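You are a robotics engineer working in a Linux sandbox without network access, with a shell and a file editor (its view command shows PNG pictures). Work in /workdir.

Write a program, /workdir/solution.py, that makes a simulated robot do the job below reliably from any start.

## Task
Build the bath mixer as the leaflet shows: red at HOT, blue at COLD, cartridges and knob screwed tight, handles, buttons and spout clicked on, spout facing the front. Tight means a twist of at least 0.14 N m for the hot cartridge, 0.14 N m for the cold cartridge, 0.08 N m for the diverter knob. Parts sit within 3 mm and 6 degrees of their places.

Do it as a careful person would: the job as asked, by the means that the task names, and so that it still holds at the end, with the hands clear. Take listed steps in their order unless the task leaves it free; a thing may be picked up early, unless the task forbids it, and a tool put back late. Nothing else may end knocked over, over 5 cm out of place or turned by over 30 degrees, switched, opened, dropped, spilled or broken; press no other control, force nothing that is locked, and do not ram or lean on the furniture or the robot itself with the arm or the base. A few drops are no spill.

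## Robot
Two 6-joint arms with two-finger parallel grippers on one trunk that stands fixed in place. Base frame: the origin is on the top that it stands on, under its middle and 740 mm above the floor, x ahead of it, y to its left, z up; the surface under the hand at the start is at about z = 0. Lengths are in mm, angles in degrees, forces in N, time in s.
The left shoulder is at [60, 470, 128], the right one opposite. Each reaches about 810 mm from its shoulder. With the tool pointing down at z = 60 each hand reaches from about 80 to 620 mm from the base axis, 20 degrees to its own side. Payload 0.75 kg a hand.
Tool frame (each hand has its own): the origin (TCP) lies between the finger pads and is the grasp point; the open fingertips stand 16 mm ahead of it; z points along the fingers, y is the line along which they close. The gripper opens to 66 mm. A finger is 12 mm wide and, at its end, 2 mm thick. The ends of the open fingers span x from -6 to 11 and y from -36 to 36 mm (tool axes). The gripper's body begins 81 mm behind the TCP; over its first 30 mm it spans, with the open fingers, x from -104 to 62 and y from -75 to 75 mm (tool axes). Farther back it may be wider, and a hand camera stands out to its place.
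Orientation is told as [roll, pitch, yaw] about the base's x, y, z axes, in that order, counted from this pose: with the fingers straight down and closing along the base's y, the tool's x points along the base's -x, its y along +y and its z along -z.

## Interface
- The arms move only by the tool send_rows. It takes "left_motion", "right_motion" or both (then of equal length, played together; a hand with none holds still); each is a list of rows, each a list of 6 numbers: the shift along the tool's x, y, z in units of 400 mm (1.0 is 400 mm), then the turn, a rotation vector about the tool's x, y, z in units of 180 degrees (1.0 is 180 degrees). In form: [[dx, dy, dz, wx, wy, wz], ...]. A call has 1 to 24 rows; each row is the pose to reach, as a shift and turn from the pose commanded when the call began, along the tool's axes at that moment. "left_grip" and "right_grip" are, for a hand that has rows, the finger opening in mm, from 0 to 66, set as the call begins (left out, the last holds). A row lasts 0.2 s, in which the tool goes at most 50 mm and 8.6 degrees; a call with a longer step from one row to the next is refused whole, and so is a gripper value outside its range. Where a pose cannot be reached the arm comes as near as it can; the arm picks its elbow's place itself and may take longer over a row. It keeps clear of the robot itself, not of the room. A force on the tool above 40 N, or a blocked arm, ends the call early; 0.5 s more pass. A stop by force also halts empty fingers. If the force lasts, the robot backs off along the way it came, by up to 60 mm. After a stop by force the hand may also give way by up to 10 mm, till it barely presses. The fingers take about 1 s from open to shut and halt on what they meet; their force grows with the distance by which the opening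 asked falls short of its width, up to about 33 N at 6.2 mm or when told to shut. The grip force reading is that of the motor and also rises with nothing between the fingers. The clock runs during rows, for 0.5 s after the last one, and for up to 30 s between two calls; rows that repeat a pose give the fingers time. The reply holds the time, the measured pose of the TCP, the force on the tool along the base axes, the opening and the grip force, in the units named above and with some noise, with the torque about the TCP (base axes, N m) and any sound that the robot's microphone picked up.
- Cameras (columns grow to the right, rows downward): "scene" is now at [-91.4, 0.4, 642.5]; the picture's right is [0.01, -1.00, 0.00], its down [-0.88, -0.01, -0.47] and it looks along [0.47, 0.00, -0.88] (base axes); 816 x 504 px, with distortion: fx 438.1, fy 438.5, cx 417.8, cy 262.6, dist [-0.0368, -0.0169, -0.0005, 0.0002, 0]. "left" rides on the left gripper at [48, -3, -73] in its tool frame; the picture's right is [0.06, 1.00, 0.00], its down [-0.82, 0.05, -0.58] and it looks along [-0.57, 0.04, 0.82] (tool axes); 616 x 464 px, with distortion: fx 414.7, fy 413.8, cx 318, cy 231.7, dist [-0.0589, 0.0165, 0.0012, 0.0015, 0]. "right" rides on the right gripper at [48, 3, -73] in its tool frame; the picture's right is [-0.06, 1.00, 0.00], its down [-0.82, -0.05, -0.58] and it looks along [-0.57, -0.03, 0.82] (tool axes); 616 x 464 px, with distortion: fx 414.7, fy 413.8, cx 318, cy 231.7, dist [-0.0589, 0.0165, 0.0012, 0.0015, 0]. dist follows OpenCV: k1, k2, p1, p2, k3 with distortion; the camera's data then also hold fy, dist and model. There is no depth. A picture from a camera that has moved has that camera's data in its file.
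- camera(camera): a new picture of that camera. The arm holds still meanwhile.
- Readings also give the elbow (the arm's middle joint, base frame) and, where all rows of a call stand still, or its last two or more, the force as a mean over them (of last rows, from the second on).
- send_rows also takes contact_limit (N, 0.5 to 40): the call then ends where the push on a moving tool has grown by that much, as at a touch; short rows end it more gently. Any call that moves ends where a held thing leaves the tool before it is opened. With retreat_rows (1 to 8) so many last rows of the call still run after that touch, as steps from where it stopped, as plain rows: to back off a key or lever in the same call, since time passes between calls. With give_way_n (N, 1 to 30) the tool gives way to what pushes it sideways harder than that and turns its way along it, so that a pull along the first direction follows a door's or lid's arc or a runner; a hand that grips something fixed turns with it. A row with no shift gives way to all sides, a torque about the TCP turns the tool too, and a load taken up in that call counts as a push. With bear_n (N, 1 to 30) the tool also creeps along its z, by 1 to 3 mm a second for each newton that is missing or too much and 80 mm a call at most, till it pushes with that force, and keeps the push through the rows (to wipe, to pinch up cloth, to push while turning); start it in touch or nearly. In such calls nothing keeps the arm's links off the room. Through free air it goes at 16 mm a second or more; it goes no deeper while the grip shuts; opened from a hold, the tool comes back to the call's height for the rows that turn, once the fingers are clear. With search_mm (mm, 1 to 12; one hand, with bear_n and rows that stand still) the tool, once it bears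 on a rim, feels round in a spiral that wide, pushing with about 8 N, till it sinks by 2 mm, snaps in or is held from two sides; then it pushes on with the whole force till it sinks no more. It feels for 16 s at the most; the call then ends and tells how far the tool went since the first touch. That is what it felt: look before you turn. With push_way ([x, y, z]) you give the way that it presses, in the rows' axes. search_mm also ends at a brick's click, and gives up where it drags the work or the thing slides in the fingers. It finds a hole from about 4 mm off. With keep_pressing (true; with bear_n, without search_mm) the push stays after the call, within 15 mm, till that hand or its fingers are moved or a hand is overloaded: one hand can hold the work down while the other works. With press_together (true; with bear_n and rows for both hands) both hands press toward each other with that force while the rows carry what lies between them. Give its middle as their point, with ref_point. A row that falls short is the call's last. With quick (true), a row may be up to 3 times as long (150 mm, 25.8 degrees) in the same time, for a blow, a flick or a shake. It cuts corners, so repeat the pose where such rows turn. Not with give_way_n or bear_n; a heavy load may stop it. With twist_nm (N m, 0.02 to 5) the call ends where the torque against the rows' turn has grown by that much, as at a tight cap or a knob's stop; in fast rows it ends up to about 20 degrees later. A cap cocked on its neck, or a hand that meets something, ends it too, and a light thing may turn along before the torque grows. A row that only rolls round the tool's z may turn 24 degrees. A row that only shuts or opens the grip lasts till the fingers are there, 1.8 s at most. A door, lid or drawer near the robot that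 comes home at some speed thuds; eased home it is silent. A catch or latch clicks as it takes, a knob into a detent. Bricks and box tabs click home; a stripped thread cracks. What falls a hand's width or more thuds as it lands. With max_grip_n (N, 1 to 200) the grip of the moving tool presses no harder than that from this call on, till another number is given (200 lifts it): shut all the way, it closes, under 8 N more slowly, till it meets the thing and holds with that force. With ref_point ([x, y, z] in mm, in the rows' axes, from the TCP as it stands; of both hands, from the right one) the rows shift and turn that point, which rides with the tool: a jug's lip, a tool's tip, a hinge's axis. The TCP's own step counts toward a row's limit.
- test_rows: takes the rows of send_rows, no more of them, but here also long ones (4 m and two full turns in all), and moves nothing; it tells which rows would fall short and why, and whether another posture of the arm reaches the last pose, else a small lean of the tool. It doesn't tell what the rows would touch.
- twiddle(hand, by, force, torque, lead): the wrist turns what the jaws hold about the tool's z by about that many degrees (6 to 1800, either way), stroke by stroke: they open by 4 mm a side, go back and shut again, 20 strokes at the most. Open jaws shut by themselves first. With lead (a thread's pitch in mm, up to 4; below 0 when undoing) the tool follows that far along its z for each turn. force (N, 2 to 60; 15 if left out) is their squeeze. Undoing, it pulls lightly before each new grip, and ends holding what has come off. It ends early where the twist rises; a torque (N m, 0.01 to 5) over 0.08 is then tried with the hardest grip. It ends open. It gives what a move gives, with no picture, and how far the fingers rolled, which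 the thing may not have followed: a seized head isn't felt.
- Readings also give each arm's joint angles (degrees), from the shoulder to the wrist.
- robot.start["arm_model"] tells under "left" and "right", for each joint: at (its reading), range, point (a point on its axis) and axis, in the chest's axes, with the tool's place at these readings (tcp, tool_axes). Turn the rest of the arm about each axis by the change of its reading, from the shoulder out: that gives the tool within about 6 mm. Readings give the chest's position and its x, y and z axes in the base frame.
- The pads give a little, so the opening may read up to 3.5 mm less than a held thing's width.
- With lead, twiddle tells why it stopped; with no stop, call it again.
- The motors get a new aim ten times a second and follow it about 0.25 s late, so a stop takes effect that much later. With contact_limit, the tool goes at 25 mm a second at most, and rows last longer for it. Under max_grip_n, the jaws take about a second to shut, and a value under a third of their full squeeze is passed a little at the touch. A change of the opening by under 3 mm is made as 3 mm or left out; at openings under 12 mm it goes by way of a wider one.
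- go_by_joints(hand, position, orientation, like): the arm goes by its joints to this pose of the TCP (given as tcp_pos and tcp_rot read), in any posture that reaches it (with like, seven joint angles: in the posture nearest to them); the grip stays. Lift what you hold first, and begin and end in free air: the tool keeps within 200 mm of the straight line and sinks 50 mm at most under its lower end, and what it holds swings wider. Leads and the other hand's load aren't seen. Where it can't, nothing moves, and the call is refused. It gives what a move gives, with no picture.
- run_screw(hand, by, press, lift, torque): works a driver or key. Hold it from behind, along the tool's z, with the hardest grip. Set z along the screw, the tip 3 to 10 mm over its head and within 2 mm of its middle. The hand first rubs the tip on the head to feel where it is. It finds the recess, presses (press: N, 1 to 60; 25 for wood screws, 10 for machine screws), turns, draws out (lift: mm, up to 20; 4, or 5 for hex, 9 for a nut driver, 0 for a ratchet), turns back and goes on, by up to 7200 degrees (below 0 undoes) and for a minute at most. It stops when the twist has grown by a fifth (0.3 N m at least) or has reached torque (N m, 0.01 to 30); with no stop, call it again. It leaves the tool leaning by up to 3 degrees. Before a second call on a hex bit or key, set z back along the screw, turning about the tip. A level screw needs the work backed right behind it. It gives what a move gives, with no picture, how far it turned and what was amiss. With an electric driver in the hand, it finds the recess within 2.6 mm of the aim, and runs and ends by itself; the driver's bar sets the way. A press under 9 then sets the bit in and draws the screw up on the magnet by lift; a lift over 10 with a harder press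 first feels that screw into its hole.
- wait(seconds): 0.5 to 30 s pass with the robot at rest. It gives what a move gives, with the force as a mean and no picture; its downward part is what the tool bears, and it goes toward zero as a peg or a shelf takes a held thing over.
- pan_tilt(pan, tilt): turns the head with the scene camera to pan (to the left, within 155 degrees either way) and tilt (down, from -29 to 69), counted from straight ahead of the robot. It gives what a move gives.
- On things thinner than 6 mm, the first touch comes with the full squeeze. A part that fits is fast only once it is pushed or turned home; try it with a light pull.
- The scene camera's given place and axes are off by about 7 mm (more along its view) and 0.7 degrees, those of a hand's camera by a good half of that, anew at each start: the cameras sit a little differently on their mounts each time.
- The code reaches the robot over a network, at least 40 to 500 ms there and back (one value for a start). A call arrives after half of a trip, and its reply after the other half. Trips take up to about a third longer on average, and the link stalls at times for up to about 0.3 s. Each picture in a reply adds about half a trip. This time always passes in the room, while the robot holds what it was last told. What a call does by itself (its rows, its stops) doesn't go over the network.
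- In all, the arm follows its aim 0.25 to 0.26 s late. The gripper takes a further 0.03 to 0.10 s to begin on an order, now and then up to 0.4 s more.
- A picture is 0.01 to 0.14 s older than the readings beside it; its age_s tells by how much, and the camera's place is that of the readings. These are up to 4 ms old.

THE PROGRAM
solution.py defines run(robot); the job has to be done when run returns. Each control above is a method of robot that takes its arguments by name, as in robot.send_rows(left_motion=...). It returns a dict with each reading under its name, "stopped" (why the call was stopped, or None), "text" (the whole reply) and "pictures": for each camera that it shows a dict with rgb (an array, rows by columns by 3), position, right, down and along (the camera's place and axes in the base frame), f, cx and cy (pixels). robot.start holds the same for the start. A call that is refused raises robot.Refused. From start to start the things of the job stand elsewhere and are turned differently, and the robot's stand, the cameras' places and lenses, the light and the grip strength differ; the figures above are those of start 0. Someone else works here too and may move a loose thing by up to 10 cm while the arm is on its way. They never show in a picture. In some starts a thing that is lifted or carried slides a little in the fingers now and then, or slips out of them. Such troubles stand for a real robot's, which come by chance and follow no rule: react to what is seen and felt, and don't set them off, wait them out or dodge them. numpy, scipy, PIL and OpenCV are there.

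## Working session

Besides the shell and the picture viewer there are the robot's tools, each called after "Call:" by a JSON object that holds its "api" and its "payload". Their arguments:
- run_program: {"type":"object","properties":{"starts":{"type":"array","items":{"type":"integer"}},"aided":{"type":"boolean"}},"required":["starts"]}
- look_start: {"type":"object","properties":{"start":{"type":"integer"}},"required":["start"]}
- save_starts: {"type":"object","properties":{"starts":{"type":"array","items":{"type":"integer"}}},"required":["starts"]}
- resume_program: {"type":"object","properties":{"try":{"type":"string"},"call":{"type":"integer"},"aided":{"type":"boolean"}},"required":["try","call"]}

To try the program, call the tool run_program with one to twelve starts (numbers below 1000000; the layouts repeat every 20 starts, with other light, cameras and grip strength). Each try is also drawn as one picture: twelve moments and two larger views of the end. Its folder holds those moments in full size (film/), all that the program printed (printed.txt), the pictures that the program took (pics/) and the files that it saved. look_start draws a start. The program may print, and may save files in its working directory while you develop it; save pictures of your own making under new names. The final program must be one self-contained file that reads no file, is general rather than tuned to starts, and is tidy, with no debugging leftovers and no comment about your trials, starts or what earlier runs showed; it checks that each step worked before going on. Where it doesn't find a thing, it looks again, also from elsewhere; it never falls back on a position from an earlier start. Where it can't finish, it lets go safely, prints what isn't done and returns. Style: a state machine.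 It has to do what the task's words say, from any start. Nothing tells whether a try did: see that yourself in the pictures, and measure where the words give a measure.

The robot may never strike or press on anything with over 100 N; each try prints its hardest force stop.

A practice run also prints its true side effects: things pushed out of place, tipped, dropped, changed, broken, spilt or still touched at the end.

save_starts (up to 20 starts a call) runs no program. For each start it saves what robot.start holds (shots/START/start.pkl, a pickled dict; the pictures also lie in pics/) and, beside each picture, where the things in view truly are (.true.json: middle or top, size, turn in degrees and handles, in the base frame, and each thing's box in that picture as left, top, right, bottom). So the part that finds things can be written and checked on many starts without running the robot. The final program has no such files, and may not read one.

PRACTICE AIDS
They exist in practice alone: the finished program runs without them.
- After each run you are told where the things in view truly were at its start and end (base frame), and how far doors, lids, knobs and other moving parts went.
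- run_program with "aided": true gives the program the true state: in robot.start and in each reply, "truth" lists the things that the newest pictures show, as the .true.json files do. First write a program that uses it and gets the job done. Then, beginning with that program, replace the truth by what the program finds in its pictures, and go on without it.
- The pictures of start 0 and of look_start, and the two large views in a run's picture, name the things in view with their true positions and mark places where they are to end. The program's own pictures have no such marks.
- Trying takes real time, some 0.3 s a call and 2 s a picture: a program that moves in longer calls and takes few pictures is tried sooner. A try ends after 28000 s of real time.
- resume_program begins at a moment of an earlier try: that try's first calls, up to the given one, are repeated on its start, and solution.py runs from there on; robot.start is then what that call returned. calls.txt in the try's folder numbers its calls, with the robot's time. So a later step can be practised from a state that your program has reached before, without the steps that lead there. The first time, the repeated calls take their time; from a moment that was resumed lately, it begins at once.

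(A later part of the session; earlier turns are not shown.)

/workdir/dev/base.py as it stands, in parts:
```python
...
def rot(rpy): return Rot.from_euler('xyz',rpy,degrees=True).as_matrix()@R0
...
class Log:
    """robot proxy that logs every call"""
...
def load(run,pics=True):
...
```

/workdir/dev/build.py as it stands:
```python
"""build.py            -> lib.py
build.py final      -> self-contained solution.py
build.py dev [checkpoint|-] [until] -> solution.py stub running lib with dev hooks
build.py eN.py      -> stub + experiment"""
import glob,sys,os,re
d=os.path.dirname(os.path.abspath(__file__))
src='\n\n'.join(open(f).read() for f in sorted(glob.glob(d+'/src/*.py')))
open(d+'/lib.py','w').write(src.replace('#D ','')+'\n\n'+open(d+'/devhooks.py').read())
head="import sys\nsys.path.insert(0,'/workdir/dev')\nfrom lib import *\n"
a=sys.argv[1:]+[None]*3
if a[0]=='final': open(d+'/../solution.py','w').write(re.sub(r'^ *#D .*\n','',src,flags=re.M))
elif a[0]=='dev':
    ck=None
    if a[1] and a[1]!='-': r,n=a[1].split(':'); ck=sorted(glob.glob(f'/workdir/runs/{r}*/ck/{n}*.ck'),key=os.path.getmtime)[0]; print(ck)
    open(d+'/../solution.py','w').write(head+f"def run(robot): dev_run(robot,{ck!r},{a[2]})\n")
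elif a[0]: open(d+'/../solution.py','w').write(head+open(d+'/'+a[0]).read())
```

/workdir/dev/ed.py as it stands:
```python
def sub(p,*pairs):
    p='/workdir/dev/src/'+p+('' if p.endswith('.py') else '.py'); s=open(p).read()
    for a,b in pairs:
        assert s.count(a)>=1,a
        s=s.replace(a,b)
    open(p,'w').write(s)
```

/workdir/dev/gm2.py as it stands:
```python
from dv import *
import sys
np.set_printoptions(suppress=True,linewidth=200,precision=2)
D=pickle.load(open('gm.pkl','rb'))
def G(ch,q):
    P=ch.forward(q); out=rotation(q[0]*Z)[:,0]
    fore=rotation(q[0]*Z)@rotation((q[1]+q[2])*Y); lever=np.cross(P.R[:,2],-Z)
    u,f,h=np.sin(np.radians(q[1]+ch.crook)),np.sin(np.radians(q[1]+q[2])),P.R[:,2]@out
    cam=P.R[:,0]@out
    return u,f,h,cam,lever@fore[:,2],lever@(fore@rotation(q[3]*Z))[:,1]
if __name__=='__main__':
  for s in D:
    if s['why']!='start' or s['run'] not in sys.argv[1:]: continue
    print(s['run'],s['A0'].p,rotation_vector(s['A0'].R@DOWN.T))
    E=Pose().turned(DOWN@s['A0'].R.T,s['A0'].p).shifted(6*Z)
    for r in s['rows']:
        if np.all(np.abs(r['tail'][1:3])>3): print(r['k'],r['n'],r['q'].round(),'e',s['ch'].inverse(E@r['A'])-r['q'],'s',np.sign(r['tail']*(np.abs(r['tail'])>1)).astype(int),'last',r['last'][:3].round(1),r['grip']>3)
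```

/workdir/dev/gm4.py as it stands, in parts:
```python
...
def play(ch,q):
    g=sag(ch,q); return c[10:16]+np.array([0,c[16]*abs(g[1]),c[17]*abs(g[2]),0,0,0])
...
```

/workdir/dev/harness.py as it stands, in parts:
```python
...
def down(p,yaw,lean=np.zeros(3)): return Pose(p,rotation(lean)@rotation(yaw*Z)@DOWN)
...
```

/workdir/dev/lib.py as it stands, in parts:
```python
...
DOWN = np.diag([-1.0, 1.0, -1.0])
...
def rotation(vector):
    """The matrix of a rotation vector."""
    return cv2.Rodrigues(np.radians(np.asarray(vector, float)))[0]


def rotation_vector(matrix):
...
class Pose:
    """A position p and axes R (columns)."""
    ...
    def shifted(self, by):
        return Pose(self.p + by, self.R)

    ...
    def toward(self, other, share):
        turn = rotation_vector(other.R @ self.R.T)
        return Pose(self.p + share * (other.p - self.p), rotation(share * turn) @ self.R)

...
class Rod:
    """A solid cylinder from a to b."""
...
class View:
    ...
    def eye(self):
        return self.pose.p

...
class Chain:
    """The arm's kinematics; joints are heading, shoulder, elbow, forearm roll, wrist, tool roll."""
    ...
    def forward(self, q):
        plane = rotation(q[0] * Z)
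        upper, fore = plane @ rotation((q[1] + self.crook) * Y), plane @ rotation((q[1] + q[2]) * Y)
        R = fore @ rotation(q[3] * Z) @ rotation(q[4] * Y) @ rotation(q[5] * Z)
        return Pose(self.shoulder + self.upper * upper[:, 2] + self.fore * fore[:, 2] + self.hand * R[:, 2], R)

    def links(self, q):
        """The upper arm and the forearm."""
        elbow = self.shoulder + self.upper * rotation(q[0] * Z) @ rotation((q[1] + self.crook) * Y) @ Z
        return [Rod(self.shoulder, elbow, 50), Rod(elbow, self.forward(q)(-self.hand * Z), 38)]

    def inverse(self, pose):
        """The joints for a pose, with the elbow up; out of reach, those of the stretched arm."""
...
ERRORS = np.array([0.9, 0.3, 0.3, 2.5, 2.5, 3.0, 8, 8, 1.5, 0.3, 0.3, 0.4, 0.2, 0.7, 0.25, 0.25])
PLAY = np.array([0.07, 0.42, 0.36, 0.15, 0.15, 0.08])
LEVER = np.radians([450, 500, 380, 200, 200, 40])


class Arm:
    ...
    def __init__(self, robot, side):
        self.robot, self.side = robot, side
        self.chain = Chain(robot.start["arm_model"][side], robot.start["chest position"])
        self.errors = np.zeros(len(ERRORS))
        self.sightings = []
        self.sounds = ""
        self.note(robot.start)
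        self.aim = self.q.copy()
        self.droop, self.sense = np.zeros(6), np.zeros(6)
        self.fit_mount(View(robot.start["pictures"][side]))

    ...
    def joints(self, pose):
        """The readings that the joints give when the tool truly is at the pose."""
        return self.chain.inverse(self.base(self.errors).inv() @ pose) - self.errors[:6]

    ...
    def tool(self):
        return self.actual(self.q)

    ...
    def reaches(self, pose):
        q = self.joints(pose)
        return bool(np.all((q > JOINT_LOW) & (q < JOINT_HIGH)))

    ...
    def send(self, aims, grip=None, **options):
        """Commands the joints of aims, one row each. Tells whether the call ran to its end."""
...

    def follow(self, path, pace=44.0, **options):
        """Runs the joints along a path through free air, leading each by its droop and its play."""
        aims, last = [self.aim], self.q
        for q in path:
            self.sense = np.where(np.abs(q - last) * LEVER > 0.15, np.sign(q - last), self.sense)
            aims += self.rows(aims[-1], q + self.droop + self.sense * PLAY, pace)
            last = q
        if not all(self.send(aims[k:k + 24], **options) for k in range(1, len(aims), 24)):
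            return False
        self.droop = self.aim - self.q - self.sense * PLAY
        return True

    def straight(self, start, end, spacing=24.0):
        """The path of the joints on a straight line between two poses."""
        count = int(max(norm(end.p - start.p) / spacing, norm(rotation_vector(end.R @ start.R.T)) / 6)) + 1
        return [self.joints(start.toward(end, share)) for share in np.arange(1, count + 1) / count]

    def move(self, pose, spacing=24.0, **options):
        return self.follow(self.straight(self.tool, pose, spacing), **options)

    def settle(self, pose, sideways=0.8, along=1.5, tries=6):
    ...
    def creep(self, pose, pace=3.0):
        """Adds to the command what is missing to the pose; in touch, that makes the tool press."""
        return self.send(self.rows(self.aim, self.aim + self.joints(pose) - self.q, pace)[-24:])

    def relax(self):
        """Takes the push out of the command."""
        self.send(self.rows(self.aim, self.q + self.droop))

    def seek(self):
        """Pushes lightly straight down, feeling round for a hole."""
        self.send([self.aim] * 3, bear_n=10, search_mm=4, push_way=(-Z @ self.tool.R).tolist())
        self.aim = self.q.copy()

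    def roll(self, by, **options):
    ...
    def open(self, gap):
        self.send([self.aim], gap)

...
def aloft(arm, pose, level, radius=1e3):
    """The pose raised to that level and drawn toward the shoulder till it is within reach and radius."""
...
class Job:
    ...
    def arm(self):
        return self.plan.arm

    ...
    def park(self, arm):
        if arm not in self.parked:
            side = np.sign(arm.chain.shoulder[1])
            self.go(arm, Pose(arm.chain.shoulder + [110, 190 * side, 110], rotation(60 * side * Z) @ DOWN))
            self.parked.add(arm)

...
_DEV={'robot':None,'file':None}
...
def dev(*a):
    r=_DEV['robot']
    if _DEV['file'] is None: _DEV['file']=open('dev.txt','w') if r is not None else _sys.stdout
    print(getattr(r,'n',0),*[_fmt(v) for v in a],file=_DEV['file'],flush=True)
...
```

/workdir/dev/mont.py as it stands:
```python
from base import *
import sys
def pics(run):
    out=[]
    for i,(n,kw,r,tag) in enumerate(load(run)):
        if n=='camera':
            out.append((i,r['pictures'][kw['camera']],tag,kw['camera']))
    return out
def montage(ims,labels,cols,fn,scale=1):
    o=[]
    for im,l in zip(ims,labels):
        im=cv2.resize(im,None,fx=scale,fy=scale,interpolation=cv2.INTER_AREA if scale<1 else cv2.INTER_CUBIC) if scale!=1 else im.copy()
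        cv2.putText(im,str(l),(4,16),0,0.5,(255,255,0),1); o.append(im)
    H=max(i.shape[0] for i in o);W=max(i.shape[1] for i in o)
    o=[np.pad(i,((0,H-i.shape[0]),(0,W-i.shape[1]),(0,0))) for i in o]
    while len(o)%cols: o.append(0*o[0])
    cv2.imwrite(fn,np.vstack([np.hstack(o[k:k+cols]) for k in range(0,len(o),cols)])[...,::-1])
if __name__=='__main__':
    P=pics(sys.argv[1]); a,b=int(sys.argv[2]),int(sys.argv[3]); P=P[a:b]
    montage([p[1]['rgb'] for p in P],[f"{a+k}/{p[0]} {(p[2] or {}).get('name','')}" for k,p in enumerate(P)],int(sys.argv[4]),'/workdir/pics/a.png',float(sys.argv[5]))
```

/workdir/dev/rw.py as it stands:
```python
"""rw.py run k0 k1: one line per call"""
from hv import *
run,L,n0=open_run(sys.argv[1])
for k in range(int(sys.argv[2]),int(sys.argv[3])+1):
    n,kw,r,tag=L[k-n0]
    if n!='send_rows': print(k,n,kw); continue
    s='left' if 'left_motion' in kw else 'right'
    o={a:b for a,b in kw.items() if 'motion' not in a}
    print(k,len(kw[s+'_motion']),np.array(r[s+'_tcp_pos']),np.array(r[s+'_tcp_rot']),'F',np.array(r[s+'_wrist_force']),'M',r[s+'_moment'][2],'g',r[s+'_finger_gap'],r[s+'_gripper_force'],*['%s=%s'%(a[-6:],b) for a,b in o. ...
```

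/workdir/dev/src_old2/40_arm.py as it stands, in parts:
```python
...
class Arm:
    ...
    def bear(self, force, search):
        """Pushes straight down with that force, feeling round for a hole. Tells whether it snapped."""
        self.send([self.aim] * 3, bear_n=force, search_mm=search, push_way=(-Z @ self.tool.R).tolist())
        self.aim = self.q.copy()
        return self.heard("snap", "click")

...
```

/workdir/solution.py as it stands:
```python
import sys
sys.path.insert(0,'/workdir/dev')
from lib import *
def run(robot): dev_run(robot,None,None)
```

```bash
cd /workdir/dev; python3 hv.py 028_start44 432,494 1.4; python3 rw.py 028_start44 484 494
```

```text
484 1 [414.9 -52.   99.2] [   1.7   -0.8 -148.2] F [16.5 20.3  2.6] M -0.02 g 40.2 0.0 
485 1 [414.7 -51.4 102.3] [   1.5   -0.9 -148.2] F [ 0.5  0.3 -6.3] M 0.01 g 40.2 0.1 
486 1 [415.1 -51.7 105.6] [   1.5   -0.8 -148.3] F [-7.3 -8.7 -4.3] M 0.02 g 26.4 13.2 grip_n=15 t_grip=0.0 
487 3 [415.1 -51.7 105.6] [   1.5   -0.8 -148.3] F [-7.2 -8.1 -3.5] M -0.02 g 26.4 13.1 
488 14 [411.8 -52.4 105.5] [-2.1  0.4  4.4] F [-10.  -11.7  -0.3] M -0.11 g 26.2 13.5 ist_nm=0.12 stopped in row 12 (right hand): the torque grew by the amoun
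489 1 [411.8 -52.3 105.4] [-2.   0.4  2.8] F [6.1 7.4 4.3] M 0.12 g 26.2 12.6 
490 1 [411.8 -52.2 105.4] [-2.   0.3  0.1] F [1.7 3.4 2.7] M 0.14 g 26.2 13.5 
491 1 [411.7 -52.2 105.4] [-1.9  0.2 -0.1] F [11.2 14.3  3.1] M 0.09 g 26.2 13.2 
492 1 [413.9 -52.3 105.3] [-1.7 -0.1 -0.8] F [17.4 21.   3. ] M 0.0 g 41.2 0.0 t_grip=41.0 
493 3 [415.7 -54.3 131. ] [-1.5 -0.3 -1.8] F [-1.1 -2.3 -5. ] M 0.01 g 41.2 0.1 
494 camera {'camera': 'right'}
```

View /workdir/pics/a.png

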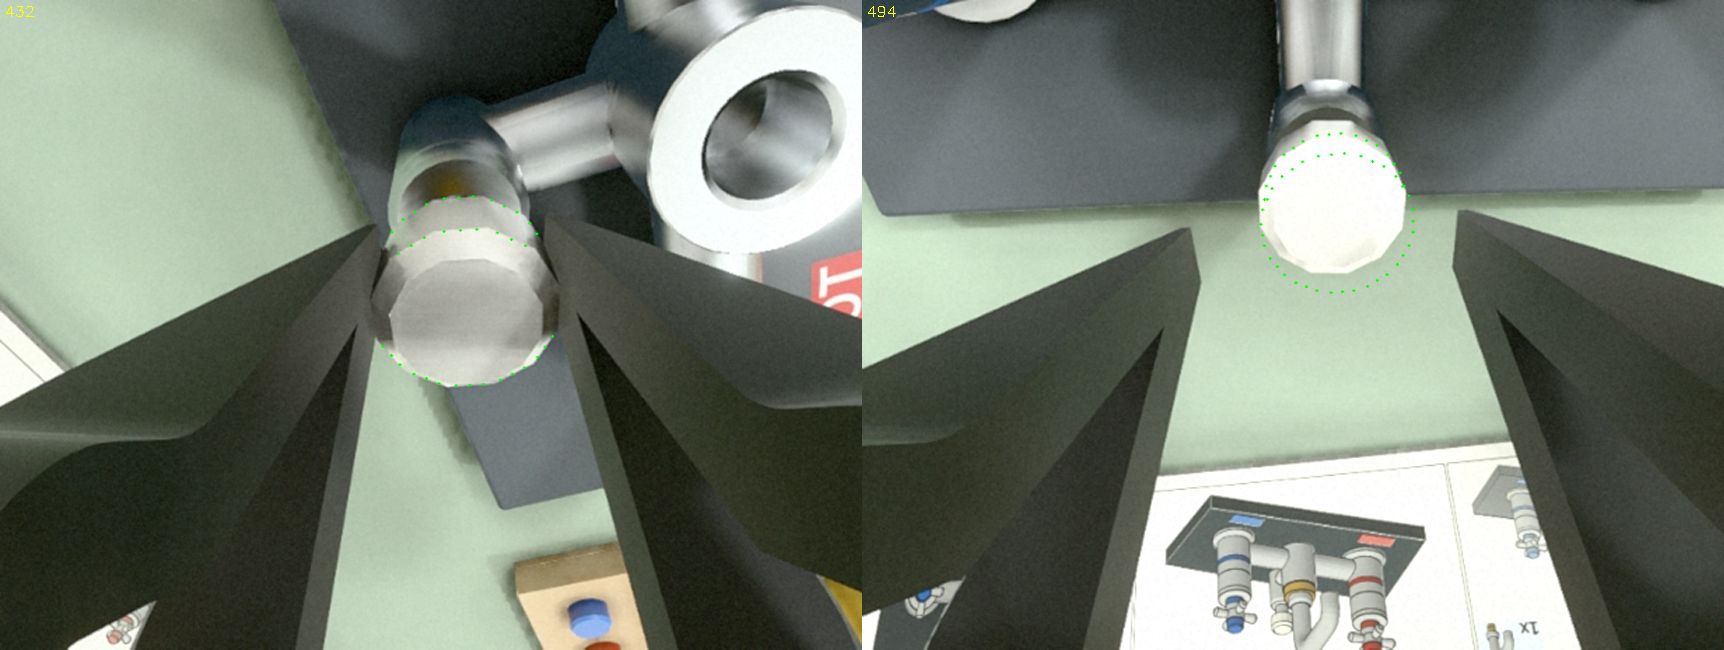

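```bash
cd /workdir/dev; cat ed.py; cat > gm5.py <<'E'
from gm2 import *
from scipy.sparse import lil_matrix
S=[]
for s in D:
    rows=[r for r in s['rows'] if r['stride']>7 and np.sum(np.abs(r['tail'][1:3])>2)==2]
    for i in range(0,len(rows),12):
        if len(rows[i:i+12])>=6: S.append((s,rows[i:i+12]))
def pts(ch,q):
    l=ch.links(q); return np.array([l[0].b,l[1].b,ch.forward(q).p])
for s,rows in S:
    ch=s['ch']
    for r in rows:
        q=r['q']; r['s']=np.sign(r['tail'])*(np.abs(r['tail'])>1)*(np.abs(r['dq'])>.3)
        r['lev']=np.array([pts(ch,q)[:,2]-pts(ch,q+d)[:,2] for d in .01*np.eye(6)])/np.radians(10)
        P=r['P']=ch.forward(q); J=np.zeros((6,6))
        for j,d in enumerate(1e-3*np.eye(6)):
            Q=ch.forward(q+d); J[:3,j]=(Q.p-P.p)/1e-3; J[3:,j]=rotation_vector(Q.R@P.R.T)/1e-3
        r['J']=J
rows=[r for s,rs in S for r in rs]; seg=np.array([i for i,(s,rs) in enumerate(S) for r in rs])
lev,sn,last,J=[np.array([r[k] for r in rows]) for k in('lev','s','last','J')]
Ap=np.array([r['A'].p for r in rows]); d0=np.array([np.r_[r['A'].p-r['P'].p,rotation_vector(r['A'].R@r['P'].R.T)] for r in rows])
from scipy.spatial.transform import Rotation as Rot
def model(c):
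    give=np.array([.45,.19,c[3],c[4],c[5],.5]); g=give*(lev@c[:3])
    return -g+sn*(c[6:12]+c[12]*np.abs(g)+c[13:19]*np.abs(last))
def res(x,show=False):
    e=x[19:].reshape(-1,6)[seg]; a=Ap-[300,0,100]
    d=d0+np.c_[e[:,:3]+Rot.from_rotvec(e[:,3:],degrees=True).apply(a)-a,e[:,3:]]-np.einsum('nij,nj->ni',J,model(x[:19]))
    return d if show else np.r_[np.ravel(d*[1,1,1,6,6,4]),.02*x[:19]]
n=len(rows); sp=lil_matrix((6*n+19,19+6*len(S)),dtype=int); sp[:,:19]=1
for k,i in enumerate(seg): sp[6*k:6*k+6,19+6*i:25+6*i]=1
x=np.zeros(19+6*len(S)); x[:6]=8,3,5,.21,.4,.3; x[6:12]=PLAY
x=least_squares(res,x,jac_sparsity=sp,loss='soft_l1',f_scale=1,max_nfev=80,x_scale='jac').x
c=x[:19]; print('weights',c[:3],'give',c[3:6],'play',c[6:12],'loaded',c[12],'lag',c[13:])
d=res(x,True); print('mad',np.median(np.abs(d),0),'90%',np.percentile(np.abs(d),90,0))
e=np.einsum('nij,nj->ni',np.linalg.inv(J),d); who=np.array([s['run'] for s,rs in S for r in rs])
for w in sorted(set(who)): print(w,'extra play',np.array([np.median((e[:,j]*sn[:,j])[(who==w)&(sn[:,j]!=0)]) for j in range(6)]))
E
time python3 gm5.py
```

```text
def sub(p,*pairs):
    p='/workdir/dev/src/'+p+('' if p.endswith('.py') else '.py'); s=open(p).read()
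    for a,b in pairs:
        assert s.count(a)>=1,a
        s=s.replace(a,b)
    open(p,'w').write(s)
weights [7.53 5.33 3.23] give [0.21 0.6  0.07] play [0.12 0.27 0.18 0.07 0.13 0.08] loaded 0.4791543243136877 lag [-0.02  0.04  0.03  0.06  0.05  0.04]
mad [0.64 0.62 0.52 0.09 0.09 0.12] 90% [1.85 1.82 1.63 0.23 0.23 0.31]
40l extra play [-0.03  0.04 -0.03 -0.   -0.02 -0.01]
40r extra play [ 0.01  0.03 -0.01  0.06 -0.02  0.  ]
42l extra play [-0.    0.01 -0.02  0.03  0.02 -0.02]
42r extra play [ 0.02  0.03 -0.03  0.06 -0.04  0.1 ]
43l extra play [ 0.06  0.05 -0.04  0.08  0.06  0.06]
43r extra play [ 0.06  0.08  0.04 -0.02  0.02 -0.  ]
44l extra play [ 0.03  0.08  0.13 -0.06  0.07 -0.02]
44r extra play [-0.05  0.02  0.03  0.03 -0.1  -0.02]
45l extra play [ 0.04  0.07 -0.06 -0.02 -0.02 -0.05]
45r extra play [ 0.02  0.02  0.04 -0.   -0.05  0.01]
46l extra play [ 0.02 -0.01 -0.08 -0.06 -0.04  0.06]
46r extra play [-0.02  0.01  0.04  0.02  0.07 -0.04]
47l extra play [ 0.02  0.08  0.04  0.05 -0.05  0.03]
47r extra play [-0.   -0.02 -0.09  0.04 -0.04  0.03]
56l extra play [-0.   -0.03  0.01  0.07  0.    0.06]
56r extra play [ 0.05 -0.07 -0.04 -0.12  0.02 -0.  ]
real	0m3.543s
user	0m3.622s
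sys	0m0.063s
```

```bash
cd /workdir/dev; cp -r src src_028; cat > /tmp/e.py <<'E'
from ed import sub
sub('40_arm',
('''    def links(self, q):
        """The upper arm and the forearm."""
        elbow = self.shoulder + self.upper * rotation(q[0] * Z) @ rotation((q[1] + self.crook) * Y) @ Z
        return [Rod(self.shoulder, elbow, 50), Rod(elbow, self.forward(q)(-self.hand * Z), 38)]
''','''    def points(self, q):
        """The elbow, the wrist and the TCP."""
        elbow = self.shoulder + self.upper * rotation(q[0] * Z) @ rotation((q[1] + self.crook) * Y) @ Z
        return np.vstack([elbow, self.forward(q)([-self.hand * Z, 0 * Z])])

    def links(self, q):
        """The upper arm and the forearm."""
        elbow, wrist, _ = self.points(q)
        return [Rod(self.shoulder, elbow, 50), Rod(elbow, wrist, 38)]

    def levers(self, q):
        """For each joint, in m, the levers of weights at the elbow, the wrist and the TCP."""
        heights = self.points(q)[:, 2]
        return np.array([heights - self.points(q + step)[:, 2] for step in 0.1 * np.eye(6)]) / np.radians(100)
'''),
('''PLAY = np.array([0.07, 0.42, 0.36, 0.15, 0.15, 0.08])
LEVER = np.radians([450, 500, 380, 200, 200, 40])
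''','''
# The soft joints: the arm's weights at the elbow, the wrist and the TCP in N, how far each joint
# gives to a N m, and how far it trails its command, by itself and as a share of its sag.
WEIGHTS = np.array([7.5, 5.3, 3.2])
GIVE = np.array([0.45, 0.19, 0.21, 0.6, 0.3, 0.5])
PLAY, LOADED_PLAY = np.array([0.1, 0.3, 0.2, 0.09, 0.13, 0.1]), 0.48
LEVER = np.radians([450, 500, 380, 200, 200, 40])       # mm at the fingertips to a degree
'''),
('''        self.aim = self.q.copy()
        self.droop, self.sense = np.zeros(6), np.zeros(6)
''','''        self.sense = np.zeros(6)        # which way each joint went last
        self.aim = self.command(self.q)
'''),
('''    def follow(self, path, pace=44.0, **options):
        """Runs the joints along a path through free air, leading each by its droop and its play."""
        aims, last = [self.aim], self.q
        for q in path:
            self.sense = np.where(np.abs(q - last) * LEVER > 0.15, np.sign(q - last), self.sense)
            aims += self.rows(aims[-1], q + self.droop + self.sense * PLAY, pace)
            last = q
        if not all(self.send(aims[k:k + 24], **options) for k in range(1, len(aims), 24)):
            return False
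        self.droop = self.aim - self.q - self.sense * PLAY
        return True
''','''    def command(self, q, push=0.0):
        """The aim that brings the joints to q, against sag and play, and makes the tool push straight down."""
        sag = GIVE * (self.chain.levers(q) @ (WEIGHTS - [0, 0, push]))
        return q - sag + self.sense * (PLAY + LOADED_PLAY * np.abs(sag))

    def lead(self, path, pace=44.0, push=0.0):
        """Runs the joints along a path. Tells whether they were not stopped."""
        aims, last = [self.aim], self.q
        for q in path:
            self.sense = np.where(np.abs(q - last) * LEVER > 0.15, np.sign(q - last), self.sense)
            aims += self.rows(aims[-1], self.command(q, push), pace)
            last = q
        aims.append(aims[-1])
        return all(self.send(aims[k:k + 24]) for k in range(1, len(aims), 24))

    def follow(self, path, pace=44.0):
        """Leads through free air, where the end of the move tells what the command truly is."""
        free = self.lead(path, pace)
        if free:
            self.aim = self.command(self.q)
        return free
'''),
('''    def move(self, pose, spacing=24.0, **options):
        return self.follow(self.straight(self.tool, pose, spacing), **options)
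''','''    def move(self, pose, spacing=24.0):
        return self.follow(self.straight(self.tool, pose, spacing))
'''),
('''    def relax(self):
        """Takes the push out of the command."""
        self.send(self.rows(self.aim, self.q + self.droop))
''','''    def bear(self, pose, push):
        """Goes slowly to a pose that may be in touch, pushing down with about that force."""
        return self.lead([self.joints(pose)], 3.0, push)

    def relax(self):
        """Takes all push out of the command."""
        self.sense = np.zeros(6)
        self.lead([self.q])
'''),
('''        self.send([self.aim] * 3, bear_n=10, search_mm=4, push_way=(-Z @ self.tool.R).tolist())
        self.aim = self.q.copy()
''','''        if self.send([self.aim] * 3, bear_n=10, search_mm=4, push_way=(-Z @ self.tool.R).tolist()):
            # Only a stop takes back what the search has added to the command.
            self.send(self.rows(self.aim, self.joints(self.tool.shifted(-12 * Z)) - self.q + self.aim, 1.5),
                      contact_limit=0.5)
'''))
E
PYTHONPATH=. python3 /tmp/e.py; cat > e30.py <<'E'
import lib
from base import Log
def run(robot):
    robot=lib._DEV['robot']=Log(robot); job=Job(robot); arm=job.arms[0]; job.park(job.arms[1])
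    rng=np.random.default_rng(1)
    for k in range(28):
        r=[380,470,540,565][k%4]; h=rng.uniform(-50,10)
        goal=Pose(arm.chain.shoulder*[1,1,0]+rotation(h*Z)@[r,0,150],rotation((h+rng.uniform(-60,60))*Z)@DOWN)
        if not arm.reaches(goal): goal=aloft(arm,goal,0)
        far=Pose(arm.chain.shoulder*[1,1,0]+rotation(rng.uniform(-60,30)*Z)@[rng.uniform(250,420),0,200],DOWN)
        arm.follow(list(np.linspace(arm.q,arm.joints(far),12)[1:]))
        up=aloft(arm,goal,185)
        arm.follow(list(np.linspace(arm.q,arm.joints(up),14)[1:])); e0=arm.tool.p-up.p
        arm.move(goal); rot=rotation(-h*Z)
        tip=lambda g:rot@(arm.tool(16*Z)-g(16*Z))
        out=[tip(goal)]; mode=(k//4)%2
        g=goal.shifted(np.r_[rng.uniform(-1.5,1.5,2),0])
        for i in range(3):
            t=g.shifted((arm.tool.p[2]-g.p[2]-3)*Z)
            arm.move(t,3) if mode else arm.creep(arm.tool.toward(t,.8))
            out.append(tip(t))
        for i in range(2):
            t=g.shifted((arm.tool.p[2]-g.p[2]-4)*Z); arm.bear(t,0); out.append(tip(t))
        p=arm.tool; arm.relax(); out.append(tip(p))
        dev(r,mode,rot@e0,*out)
E
python3 build.py e30.py
```

```text
(no output)
```

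Call:
{"api": "run_program", "payload": {"starts": [2,3]}}

```text
start 2: the program ran to its end; ended at 420 s after 255 calls; force stops 0; side effects: none; picture: runs/029_start2/film.png
truly, at the start (base frame, mm): valve seat middle [124.0, 332.0, 6.0], turned -25.0 degrees; valve shroud middle [289.0, 281.0, 14.0], turned -143.0 degrees; valve seat middle [374.0, 395.0, 6.0], turned 118.0 degrees; valve shroud middle [520.0, 197.0, 14.0], turned -69.0 degrees; spout collar middle [228.0, -285.0, 6.0], turned 66.0 degrees; hot cartridge middle [406.0, 298.0, 35.0], turned -80.0 degrees; hot cross handle middle [270.0, 364.0, 14.0], turned 23.0 degrees; hot index button middle [424.0, 195.0, 20.0], turned -80.0 degrees; cold cartridge middle [416.0, 244.0, 35.0], turned -80.0 degrees; cold cross handle middle [145.0, 209.0, 14.0], turned 94.0 degrees; cold index button middle [432.0, 151.0, 20.0], turned -80.0 degrees; bath spout middle [352.0, -316.0, 62.0], turned -118.0 degrees; diverter knob middle [145.0, -319.0, 15.0], turned -131.0 degrees; bath mixer body middle [370.0, -50.0, 42.0], turned -90.0 degrees; cartridge block middle [419.0, 224.0, 9.0], turned -80.0 degrees; spout block middle [354.0, -317.0, 36.0], turned -118.0 degrees
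truly, at the end (base frame, mm): valve seat middle [124.0, 332.0, 6.0], turned -25.0 degrees; valve shroud middle [289.0, 281.0, 14.0], turned -143.0 degrees; valve seat middle [374.0, 395.0, 6.0], turned 118.0 degrees; valve shroud middle [520.0, 197.0, 14.0], turned -69.0 degrees; spout collar middle [228.0, -285.0, 6.0], turned 66.0 degrees; hot cartridge middle [406.0, 298.0, 35.0], turned -80.0 degrees; hot cross handle middle [270.0, 364.0, 14.0], turned 23.0 degrees; hot index button middle [424.0, 195.0, 20.0], turned -80.0 degrees; cold cartridge middle [416.0, 244.0, 35.0], turned -80.0 degrees; cold cross handle middle [145.0, 209.0, 14.0], turned 94.0 degrees; cold index button middle [432.0, 151.0, 20.0], turned -80.0 degrees; bath spout middle [352.0, -316.0, 62.0], turned -118.0 degrees; diverter knob middle [145.0, -319.0, 15.0], turned -131.0 degrees; cartridge block middle [419.0, 224.0, 9.0], turned -80.0 degrees

start 3: the program ran to its end; ended at 413 s after 253 calls; force stops 0; side effects: none; picture: runs/029_start3/film.png
truly, at the start (base frame, mm): valve seat middle [279.0, 541.0, 6.0], turned -140.0 degrees; valve shroud middle [563.0, 231.0, 14.0], turned -9.0 degrees; valve seat middle [139.0, -9.0, 6.0], turned 147.0 degrees; valve shroud middle [234.0, 350.0, 14.0], turned 127.0 degrees; spout collar middle [185.0, -162.0, 6.0], turned 178.0 degrees; hot cartridge middle [397.0, 417.0, 35.0], turned -91.0 degrees; hot cross handle middle [303.0, 245.0, 14.0], turned -79.0 degrees; hot index button middle [395.0, 312.0, 20.0], turned -91.0 degrees; cold cartridge middle [396.0, 362.0, 35.0], turned -91.0 degrees; cold cross handle middle [104.0, 180.0, 14.0], turned -84.0 degrees; cold index button middle [394.0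, 267.0, 20.0], turned -91.0 degrees; bath spout middle [331.0, -281.0, 62.0], turned -79.0 degrees; diverter knob middle [85.0, -318.0, 15.0], turned 81.0 degrees; spout block middle [333.0, -280.0, 36.0], turned -79.0 degrees; cartridge block middle [395.0, 342.0, 9.0], turned -91.0 degrees; mixer leaflet middle [545.0, -91.0, 133.0], turned -84.0 degrees
truly, at the end (base frame, mm): valve seat middle [279.0, 541.0, 6.0], turned -140.0 degrees; valve shroud middle [563.0, 231.0, 14.0], turned -9.0 degrees; valve seat middle [139.0, -9.0, 6.0], turned 147.0 degrees; valve shroud middle [234.0, 350.0, 14.0], turned 127.0 degrees; spout collar middle [185.0, -162.0, 6.0], turned 178.0 degrees; hot cartridge middle [397.0, 417.0, 35.0], turned -91.0 degrees; hot cross handle middle [303.0, 245.0, 14.0], turned -79.0 degrees; hot index button middle [395.0, 312.0, 20.0], turned -91.0 degrees; cold cartridge middle [396.0, 362.0, 35.0], turned -91.0 degrees; cold cross handle middle [104.0, 180.0, 14.0], turned -84.0 degrees; cold index button middle [394.0, 267.0, 20.0], turned -91.0 degrees; bath spout middle [331.0, -281.0, 62.0], turned -79.0 degrees; diverter knob middle [85.0, -318.0, 15.0], turned 81.0 degrees; cartridge block middle [395.0, 342.0, 9.0], turned -91.0 degrees; mixer leaflet middle [553.0, -86.0, 133.0], turned -84.0 degrees
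```

```bash
cd /workdir/dev; cut -d' ' -f2- /workdir/runs/029_start2/dev.txt | sort -s -k2,2n -k1,1n; echo; cut -d' ' -f2- /workdir/runs/029_start3/dev.txt | sort -s -k2,2n -k1,1n | awk 'NR%2==0'
```

```text
380 0 [-1.1 0.6 0.7] [0.6 0.5 0.0] [-0.0 -0.1 -0.1] [-0.3 -0.4 -2.1] [-0.2 0.1 2.4] [-0.4 -0.4 -1.3] [-1.1 -0.6 -2.1] [0.2 -0.0 -0.2]
380 0 [-0.6 -0.5 0.6] [1.2 -0.1 -1.4] [0.9 0.8 -1.7] [0.3 0.8 0.0] [0.2 0.8 -0.7] [-0.2 0.9 0.0] [-0.2 0.7 0.9] [0.0 -0.0 -0.0]
380 0 [-1.0 -1.1 -4.1] [-0.1 -0.3 1.6] [0.1 -0.7 1.5] [0.9 -0.5 0.9] [0.1 0.5 0.6] [0.6 0.8 1.6] [0.7 1.0 1.1] [0.0 0.0 0.0]
380 0 [0.6 -1.1 -1.8] [1.1 -0.9 1.7] [-0.5 1.4 -0.9] [0.5 1.6 1.2] [0.1 0.2 0.5] [-0.7 0.2 0.3] [-0.2 0.6 0.8] [0.0 0.2 0.1]
470 0 [-0.9 0.3 -2.0] [-0.4 0.2 1.8] [-0.7 -0.0 0.8] [0.6 -0.6 -0.7] [-0.2 -0.7 0.6] [0.4 -0.5 -0.8] [0.6 -0.4 -0.5] [-0.0 -0.5 0.0]
470 0 [-1.0 -4.7 0.2] [1.5 2.1 2.1] [0.1 0.7 0.1] [0.1 1.0 1.3] [-0.5 0.3 0.1] [-0.5 0.3 -0.7] [-0.4 0.2 0.0] [-0.3 0.0 -0.0]
470 0 [-0.1 0.3 -1.4] [0.1 0.1 1.3] [-0.6 -0.1 -3.1] [-0.2 -0.3 2.1] [0.4 -1.0 -0.2] [-0.7 -0.9 -2.0] [-0.1 -0.5 -0.8] [0.3 -0.1 -0.1]
470 0 [0.2 -0.9 -1.2] [-0.5 -0.8 0.5] [0.1 -0.4 0.7] [0.3 -0.2 0.0] [-0.6 1.7 0.3] [-1.0 1.6 -0.7] [-0.7 1.6 0.8] [-0.1 0.5 0.1]
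540 0 [-2.0 0.3 0.7] [1.4 -0.1 -0.5] [0.4 0.6 2.0] [0.5 0.7 0.4] [0.7 0.3 0.9] [1.0 0.3 1.0] [0.7 0.1 0.4] [0.1 0.2 -1.1]
540 0 [1.1 -1.6 0.4] [-1.3 2.4 1.5] [-2.5 2.3 2.8] [-1.5 0.5 3.1] [-0.5 0.2 2.8] [0.1 0.2 0.6] [-1.2 0.5 -8.0] [0.1 0.2 -2.8]
540 0 [-1.3 4.5 -0.6] [-0.1 -1.4 0.7] [0.1 -2.3 0.6] [-0.3 -1.7 0.5] [-0.4 -1.7 2.7] [1.0 -1.7 2.1] [1.5 -1.4 2.9] [0.2 -0.1 -4.3]
540 0 [-2.6 1.2 -1.7] [1.2 1.4 0.7] [0.9 -0.0 0.6] [-1.1 -0.2 0.7] [-0.1 -0.2 3.1] [-0.2 -0.3 -2.6] [-0.2 -1.0 -0.5] [0.8 0.1 -1.8]
565 0 [0.2 -4.7 -2.3] [0.1 3.3 0.6] [1.5 2.1 -2.8] [1.3 2.2 -5.7] [-0.6 -0.9 -1.8] [-1.1 -0.8 1.0] [-1.1 -0.9 0.7] [-0.8 0.3 -3.8]
565 0 [2.3 -1.0 -0.8] [1.0 1.5 -0.2] [0.1 2.1 -16.0] [-1.2 0.7 1.3] [0.1 0.7 0.4] [-1.1 -0.5 -2.5] [-0.3 -0.3 1.5] [0.4 -0.0 -1.7]
565 0 [-2.5 -0.6 0.3] [-0.1 -0.0 0.3] [1.6 0.1 2.9] [1.0 0.3 -1.7] [-0.6 0.2 -11.0] [-0.8 0.6 0.9] [-0.5 0.7 0.6] [-0.2 0.2 -3.5]
565 0 [0.0 0.4 0.5] [0.9 0.2 -1.3] [1.3 -0.9 -11.4] [0.6 -0.7 0.7] [-0.5 -0.8 0.9] [-0.8 -0.9 0.4] [-1.3 -0.8 0.8] [-1.4 -0.2 2.3]
380 1 [2.5 2.9 -0.4] [-1.0 -0.4 0.7] [-0.1 -1.7 -0.5] [0.1 0.5 -2.2] [-0.2 0.5 1.6] [-0.7 0.3 0.2] [-0.9 0.4 0.0] [-0.2 0.0 0.1]
380 1 [0.3 0.2 -3.1] [-1.6 0.1 1.1] [-0.8 0.9 -0.5] [0.4 -0.7 0.9] [0.2 -0.1 -0.6] [-0.1 -0.1 -0.9] [-0.2 0.1 -0.9] [1.1 -0.1 -0.0]
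380 1 [1.8 -0.8 -0.0] [-1.0 -0.6 2.4] [-0.2 0.5 -1.2] [0.6 0.5 0.0] [-0.1 0.4 0.6] [0.1 -0.4 -3.7] [0.6 -0.4 -0.7] [1.3 0.0 -0.2]
470 1 [0.1 -1.2 0.1] [0.1 -0.8 2.2] [-0.2 -0.4 -1.0] [-0.6 0.4 -1.3] [-0.1 0.8 -0.2] [0.1 0.7 1.1] [-0.5 0.0 0.5] [0.2 -0.3 0.1]
470 1 [-0.6 0.1 -0.0] [1.4 0.1 0.2] [-1.5 1.2 -3.0] [0.3 -0.3 3.0] [-0.2 -0.3 0.1] [-0.9 -0.6 -1.2] [-0.5 -0.9 1.3] [-0.3 0.1 -0.3]
470 1 [-0.7 0.2 -2.2] [-0.4 -0.7 0.9] [0.5 -0.6 0.7] [-0.6 -0.9 -1.1] [0.1 -0.1 0.1] [0.1 0.4 0.5] [-0.1 0.4 0.7] [-1.0 -0.2 0.0]
540 1 [1.1 -0.8 -1.3] [-0.2 0.0 0.9] [-0.5 0.5 -0.5] [-0.3 0.2 -0.5] [0.4 -0.5 0.1] [0.7 -0.4 0.1] [0.7 -0.4 2.3] [0.9 0.3 -1.2]
540 1 [-0.4 -1.5 -0.8] [0.0 1.6 0.7] [-0.2 -0.3 -0.3] [0.3 0.6 0.1] [-0.9 0.5 1.3] [1.5 -1.0 -0.9] [0.5 -0.2 -1.7] [-0.5 -0.6 0.4]
540 1 [-1.7 0.1 -0.6] [1.1 -0.0 0.9] [-0.7 0.4 0.8] [0.1 0.5 -1.3] [0.4 0.5 0.3] [0.0 -0.7 0.1] [-1.1 -0.7 -7.0] [1.3 0.1 -1.0]
565 1 [-0.3 -1.3 -0.2] [0.4 0.4 1.0] [-0.0 0.2 -0.5] [0.2 0.1 0.1] [-0.3 0.1 0.4] [-0.3 0.0 -0.5] [1.0 0.1 0.9] [0.5 -0.4 0.9]
565 1 [-0.1 3.7 -2.2] [-0.6 -2.7 0.3] [0.0 0.6 -0.3] [0.2 0.3 0.1] [-0.3 -0.0 0.6] [0.3 -0.1 0.0] [0.9 0.1 -0.2] [0.1 0.0 -0.4]
565 1 [2.5 5.3 -0.5] [-1.0 -4.2 -0.5] [-0.1 -0.4 -0.4] [-1.5 -0.2 0.0] [0.5 0.4 0.7] [-1.1 -0.6 -0.8] [-3.0 0.1 -5.9] [0.5 0.1 -0.4]

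380 0 [1.4 -0.1 0.6] [0.7 1.3 -1.0] [-0.0 1.3 -1.2] [-0.6 1.0 1.0] [-0.9 -0.3 -2.0] [-2.8 -0.1 -2.1] [0.6 -0.4 1.9] [-0.7 0.3 -0.5]
380 0 [-0.9 -1.5 3.1] [-2.1 -0.8 -1.9] [-1.7 0.7 -3.3] [1.9 0.6 2.3] [0.5 0.8 -0.9] [1.7 1.4 -2.8] [2.0 1.2 1.5] [1.3 1.2 1.8]
470 0 [2.6 -2.1 1.1] [-1.9 0.5 -0.5] [-2.6 -0.1 3.1] [-0.7 -0.0 3.8] [1.7 -0.4 3.3] [2.0 0.7 0.9] [1.9 0.7 3.2] [0.1 -0.1 0.0]
470 0 [1.2 1.4 1.7] [-3.0 -1.6 -5.8] [0.4 -3.3 1.6] [0.4 -1.0 1.0] [0.4 0.4 2.4] [1.3 0.7 3.2] [1.4 0.7 2.7] [0.9 -0.2 1.3]
540 0 [1.6 -2.1 1.2] [0.1 2.2 -0.7] [-1.5 2.6 -0.1] [-1.2 2.0 2.4] [-1.6 0.5 3.7] [2.2 0.5 4.0] [1.8 1.2 3.5] [-1.1 0.2 -5.6]
540 0 [2.3 2.2 1.6] [-0.6 0.0 -0.7] [-1.0 -0.8 -0.5] [-0.1 -0.8 1.4] [0.2 -0.9 0.4] [-2.5 -0.3 -4.3] [-2.0 -0.3 -3.7] [-0.4 0.1 -3.7]
565 0 [5.0 -3.4 1.2] [0.7 3.3 14.0] [0.7 4.0 4.7] [-0.3 3.9 3.7] [-0.3 3.6 3.1] [0.3 2.6 3.9] [-0.8 2.6 3.7] [-1.3 -0.2 -0.1]
565 0 [1.5 -1.2 1.1] [1.3 -0.9 1.6] [0.1 -0.8 -10.8] [0.4 1.1 -3.0] [-0.1 1.1 0.8] [-2.3 1.2 -0.9] [-3.3 1.1 -4.1] [-2.8 0.1 -4.8]
380 1 [0.2 2.6 0.2] [-0.4 -0.5 -0.8] [-0.7 -0.1 1.0] [0.7 -1.0 -1.2] [-0.4 -0.3 -0.4] [-0.4 1.3 -1.6] [0.4 0.3 0.0] [-0.0 -0.1 -0.1]
470 1 [-0.3 0.6 1.3] [-0.7 -0.3 -1.5] [-0.6 -1.9 0.0] [-0.7 0.1 -1.0] [-0.2 0.8 1.3] [0.7 0.8 0.5] [0.3 0.5 -0.2] [0.0 0.2 -0.2]
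470 1 [3.1 -3.1 0.8] [-0.5 0.5 0.0] [-0.5 0.9 -0.9] [-0.9 -0.1 -1.1] [-0.9 1.2 -1.9] [2.1 0.3 2.4] [1.5 -0.5 2.1] [1.2 0.1 3.1]
540 1 [-1.8 -3.6 0.3] [-1.5 3.5 0.2] [0.8 -1.5 0.0] [-0.4 0.5 -0.3] [0.3 0.5 -1.7] [0.5 0.1 2.3] [-0.4 0.2 1.1] [0.8 -0.4 -0.1]
565 1 [1.2 0.4 1.2] [-1.2 -0.4 1.1] [0.3 -0.4 -2.0] [-0.4 0.2 0.8] [0.1 0.3 -1.0] [0.3 0.4 -0.1] [0.1 0.5 0.0] [0.1 0.0 -0.2]
565 1 [2.5 -0.1 -1.2] [0.9 -0.7 3.2] [-1.0 0.9 -2.4] [-0.4 0.7 1.1] [0.5 0.7 0.7] [-0.3 0.5 -0.4] [-1.4 1.0 -1.4] [-1.1 -0.3 -2.6]
```

```bash
cd /workdir/dev; cat > gm6.py <<'E'
from dv import *
import sys
np.set_printoptions(suppress=True,linewidth=200,precision=2)
run='/workdir/runs/029_start'+sys.argv[1]; L=load(run,False); st=L[0][2]; s='left'
ch=Chain(st['arm_model'][s],st['chest position'])
def P(r):
    a,b,c=r[s+'_tcp_rot']; return Pose(r[s+'_tcp_pos'],rotation(c*Z)@rotation(b*Y)@rotation(a*X)@DOWN)
A=Pose(P(st).p+5*Z,DOWN); lines=open(run+'/dev.txt').read().splitlines()
ends={int(l.split()[0]):l for l in lines}; want=[int(v) for v in sys.argv[2:]]
if not want: print(*[l[:12]+l[-36:] for l in lines if ' 540 ' in l or ' 565 ' in l],sep='\n')
q=ch.inverse(P(st))
for k,(n,kw,r,t) in enumerate(L):
    if n!='send_rows' or s+'_motion' not in kw: continue
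    m=np.array(kw[s+'_motion'][-1]); A0=A; A=A@Pose(m[:3]*400,rotation(m[3:]*180)); q0=q; q=ch.inverse(P(r))
    if any(k==w-8 for w in want):
        sag=GIVE*(ch.levers(q)@WEIGHTS); A=ch.forward(q-sag+np.sign(q-q0)*(PLAY+.48*abs(sag))); print('--',q.round(),'play',(PLAY+.48*abs(sag))[1:3])
    if any(w-8<=k<=w for w in want):
        sag=GIVE*(ch.levers(q)@WEIGHTS); c=ch.inverse(A)
        print(k,len(kw[s+'_motion']),'dc',(c-ch.inverse(A0))[[1,2,4]],'dq',(q-q0)[[1,2,4]],'off centre',(c+sag-q)[[1,2,4]],'z %.1f'%P(r).p[2],r[s+'_wrist_force'],r[s+'_joint angles'][1])
E
python3 gm6.py 2
```

```text
30 540 0 [-2.3 1.0] [0.7 0.1 0.4] [0.1 0.2 -1.1]
39 565 0 [0.1.0] [-1.1 -0.9 0.7] [-0.8 0.3 -3.8]
66 540 1 [1.4 0.1] [0.7 -0.4 2.3] [0.9 0.3 -1.2]
75 565 1 [-00 -0.5] [1.0 0.1 0.9] [0.5 -0.4 0.9]
102 540 0 [1 0.6] [-1.2 0.5 -8.0] [0.1 0.2 -2.8]
111 565 0 [22.5] [-0.3 -0.3 1.5] [0.4 -0.0 -1.7]
138 540 1 [-0.9] [0.5 -0.2 -1.7] [-0.5 -0.6 0.4]
147 565 1 [-1 0.0] [0.9 0.1 -0.2] [0.1 0.0 -0.4]
174 540 0 [- 2.1] [1.5 -1.4 2.9] [0.2 -0.1 -4.3]
183 565 0 [- 0.9] [-0.5 0.7 0.6] [-0.2 0.2 -3.5]
210 540 1 [-0.1] [-1.1 -0.7 -7.0] [1.3 0.1 -1.0]
219 565 1 [2-0.8] [-3.0 0.1 -5.9] [0.5 0.1 -0.4]
246 540 0 [-2.6] [-0.2 -1.0 -0.5] [0.8 0.1 -1.8]
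255 565 0 [00.4] [-1.3 -0.8 0.8] [-1.4 -0.2 2.3]
```

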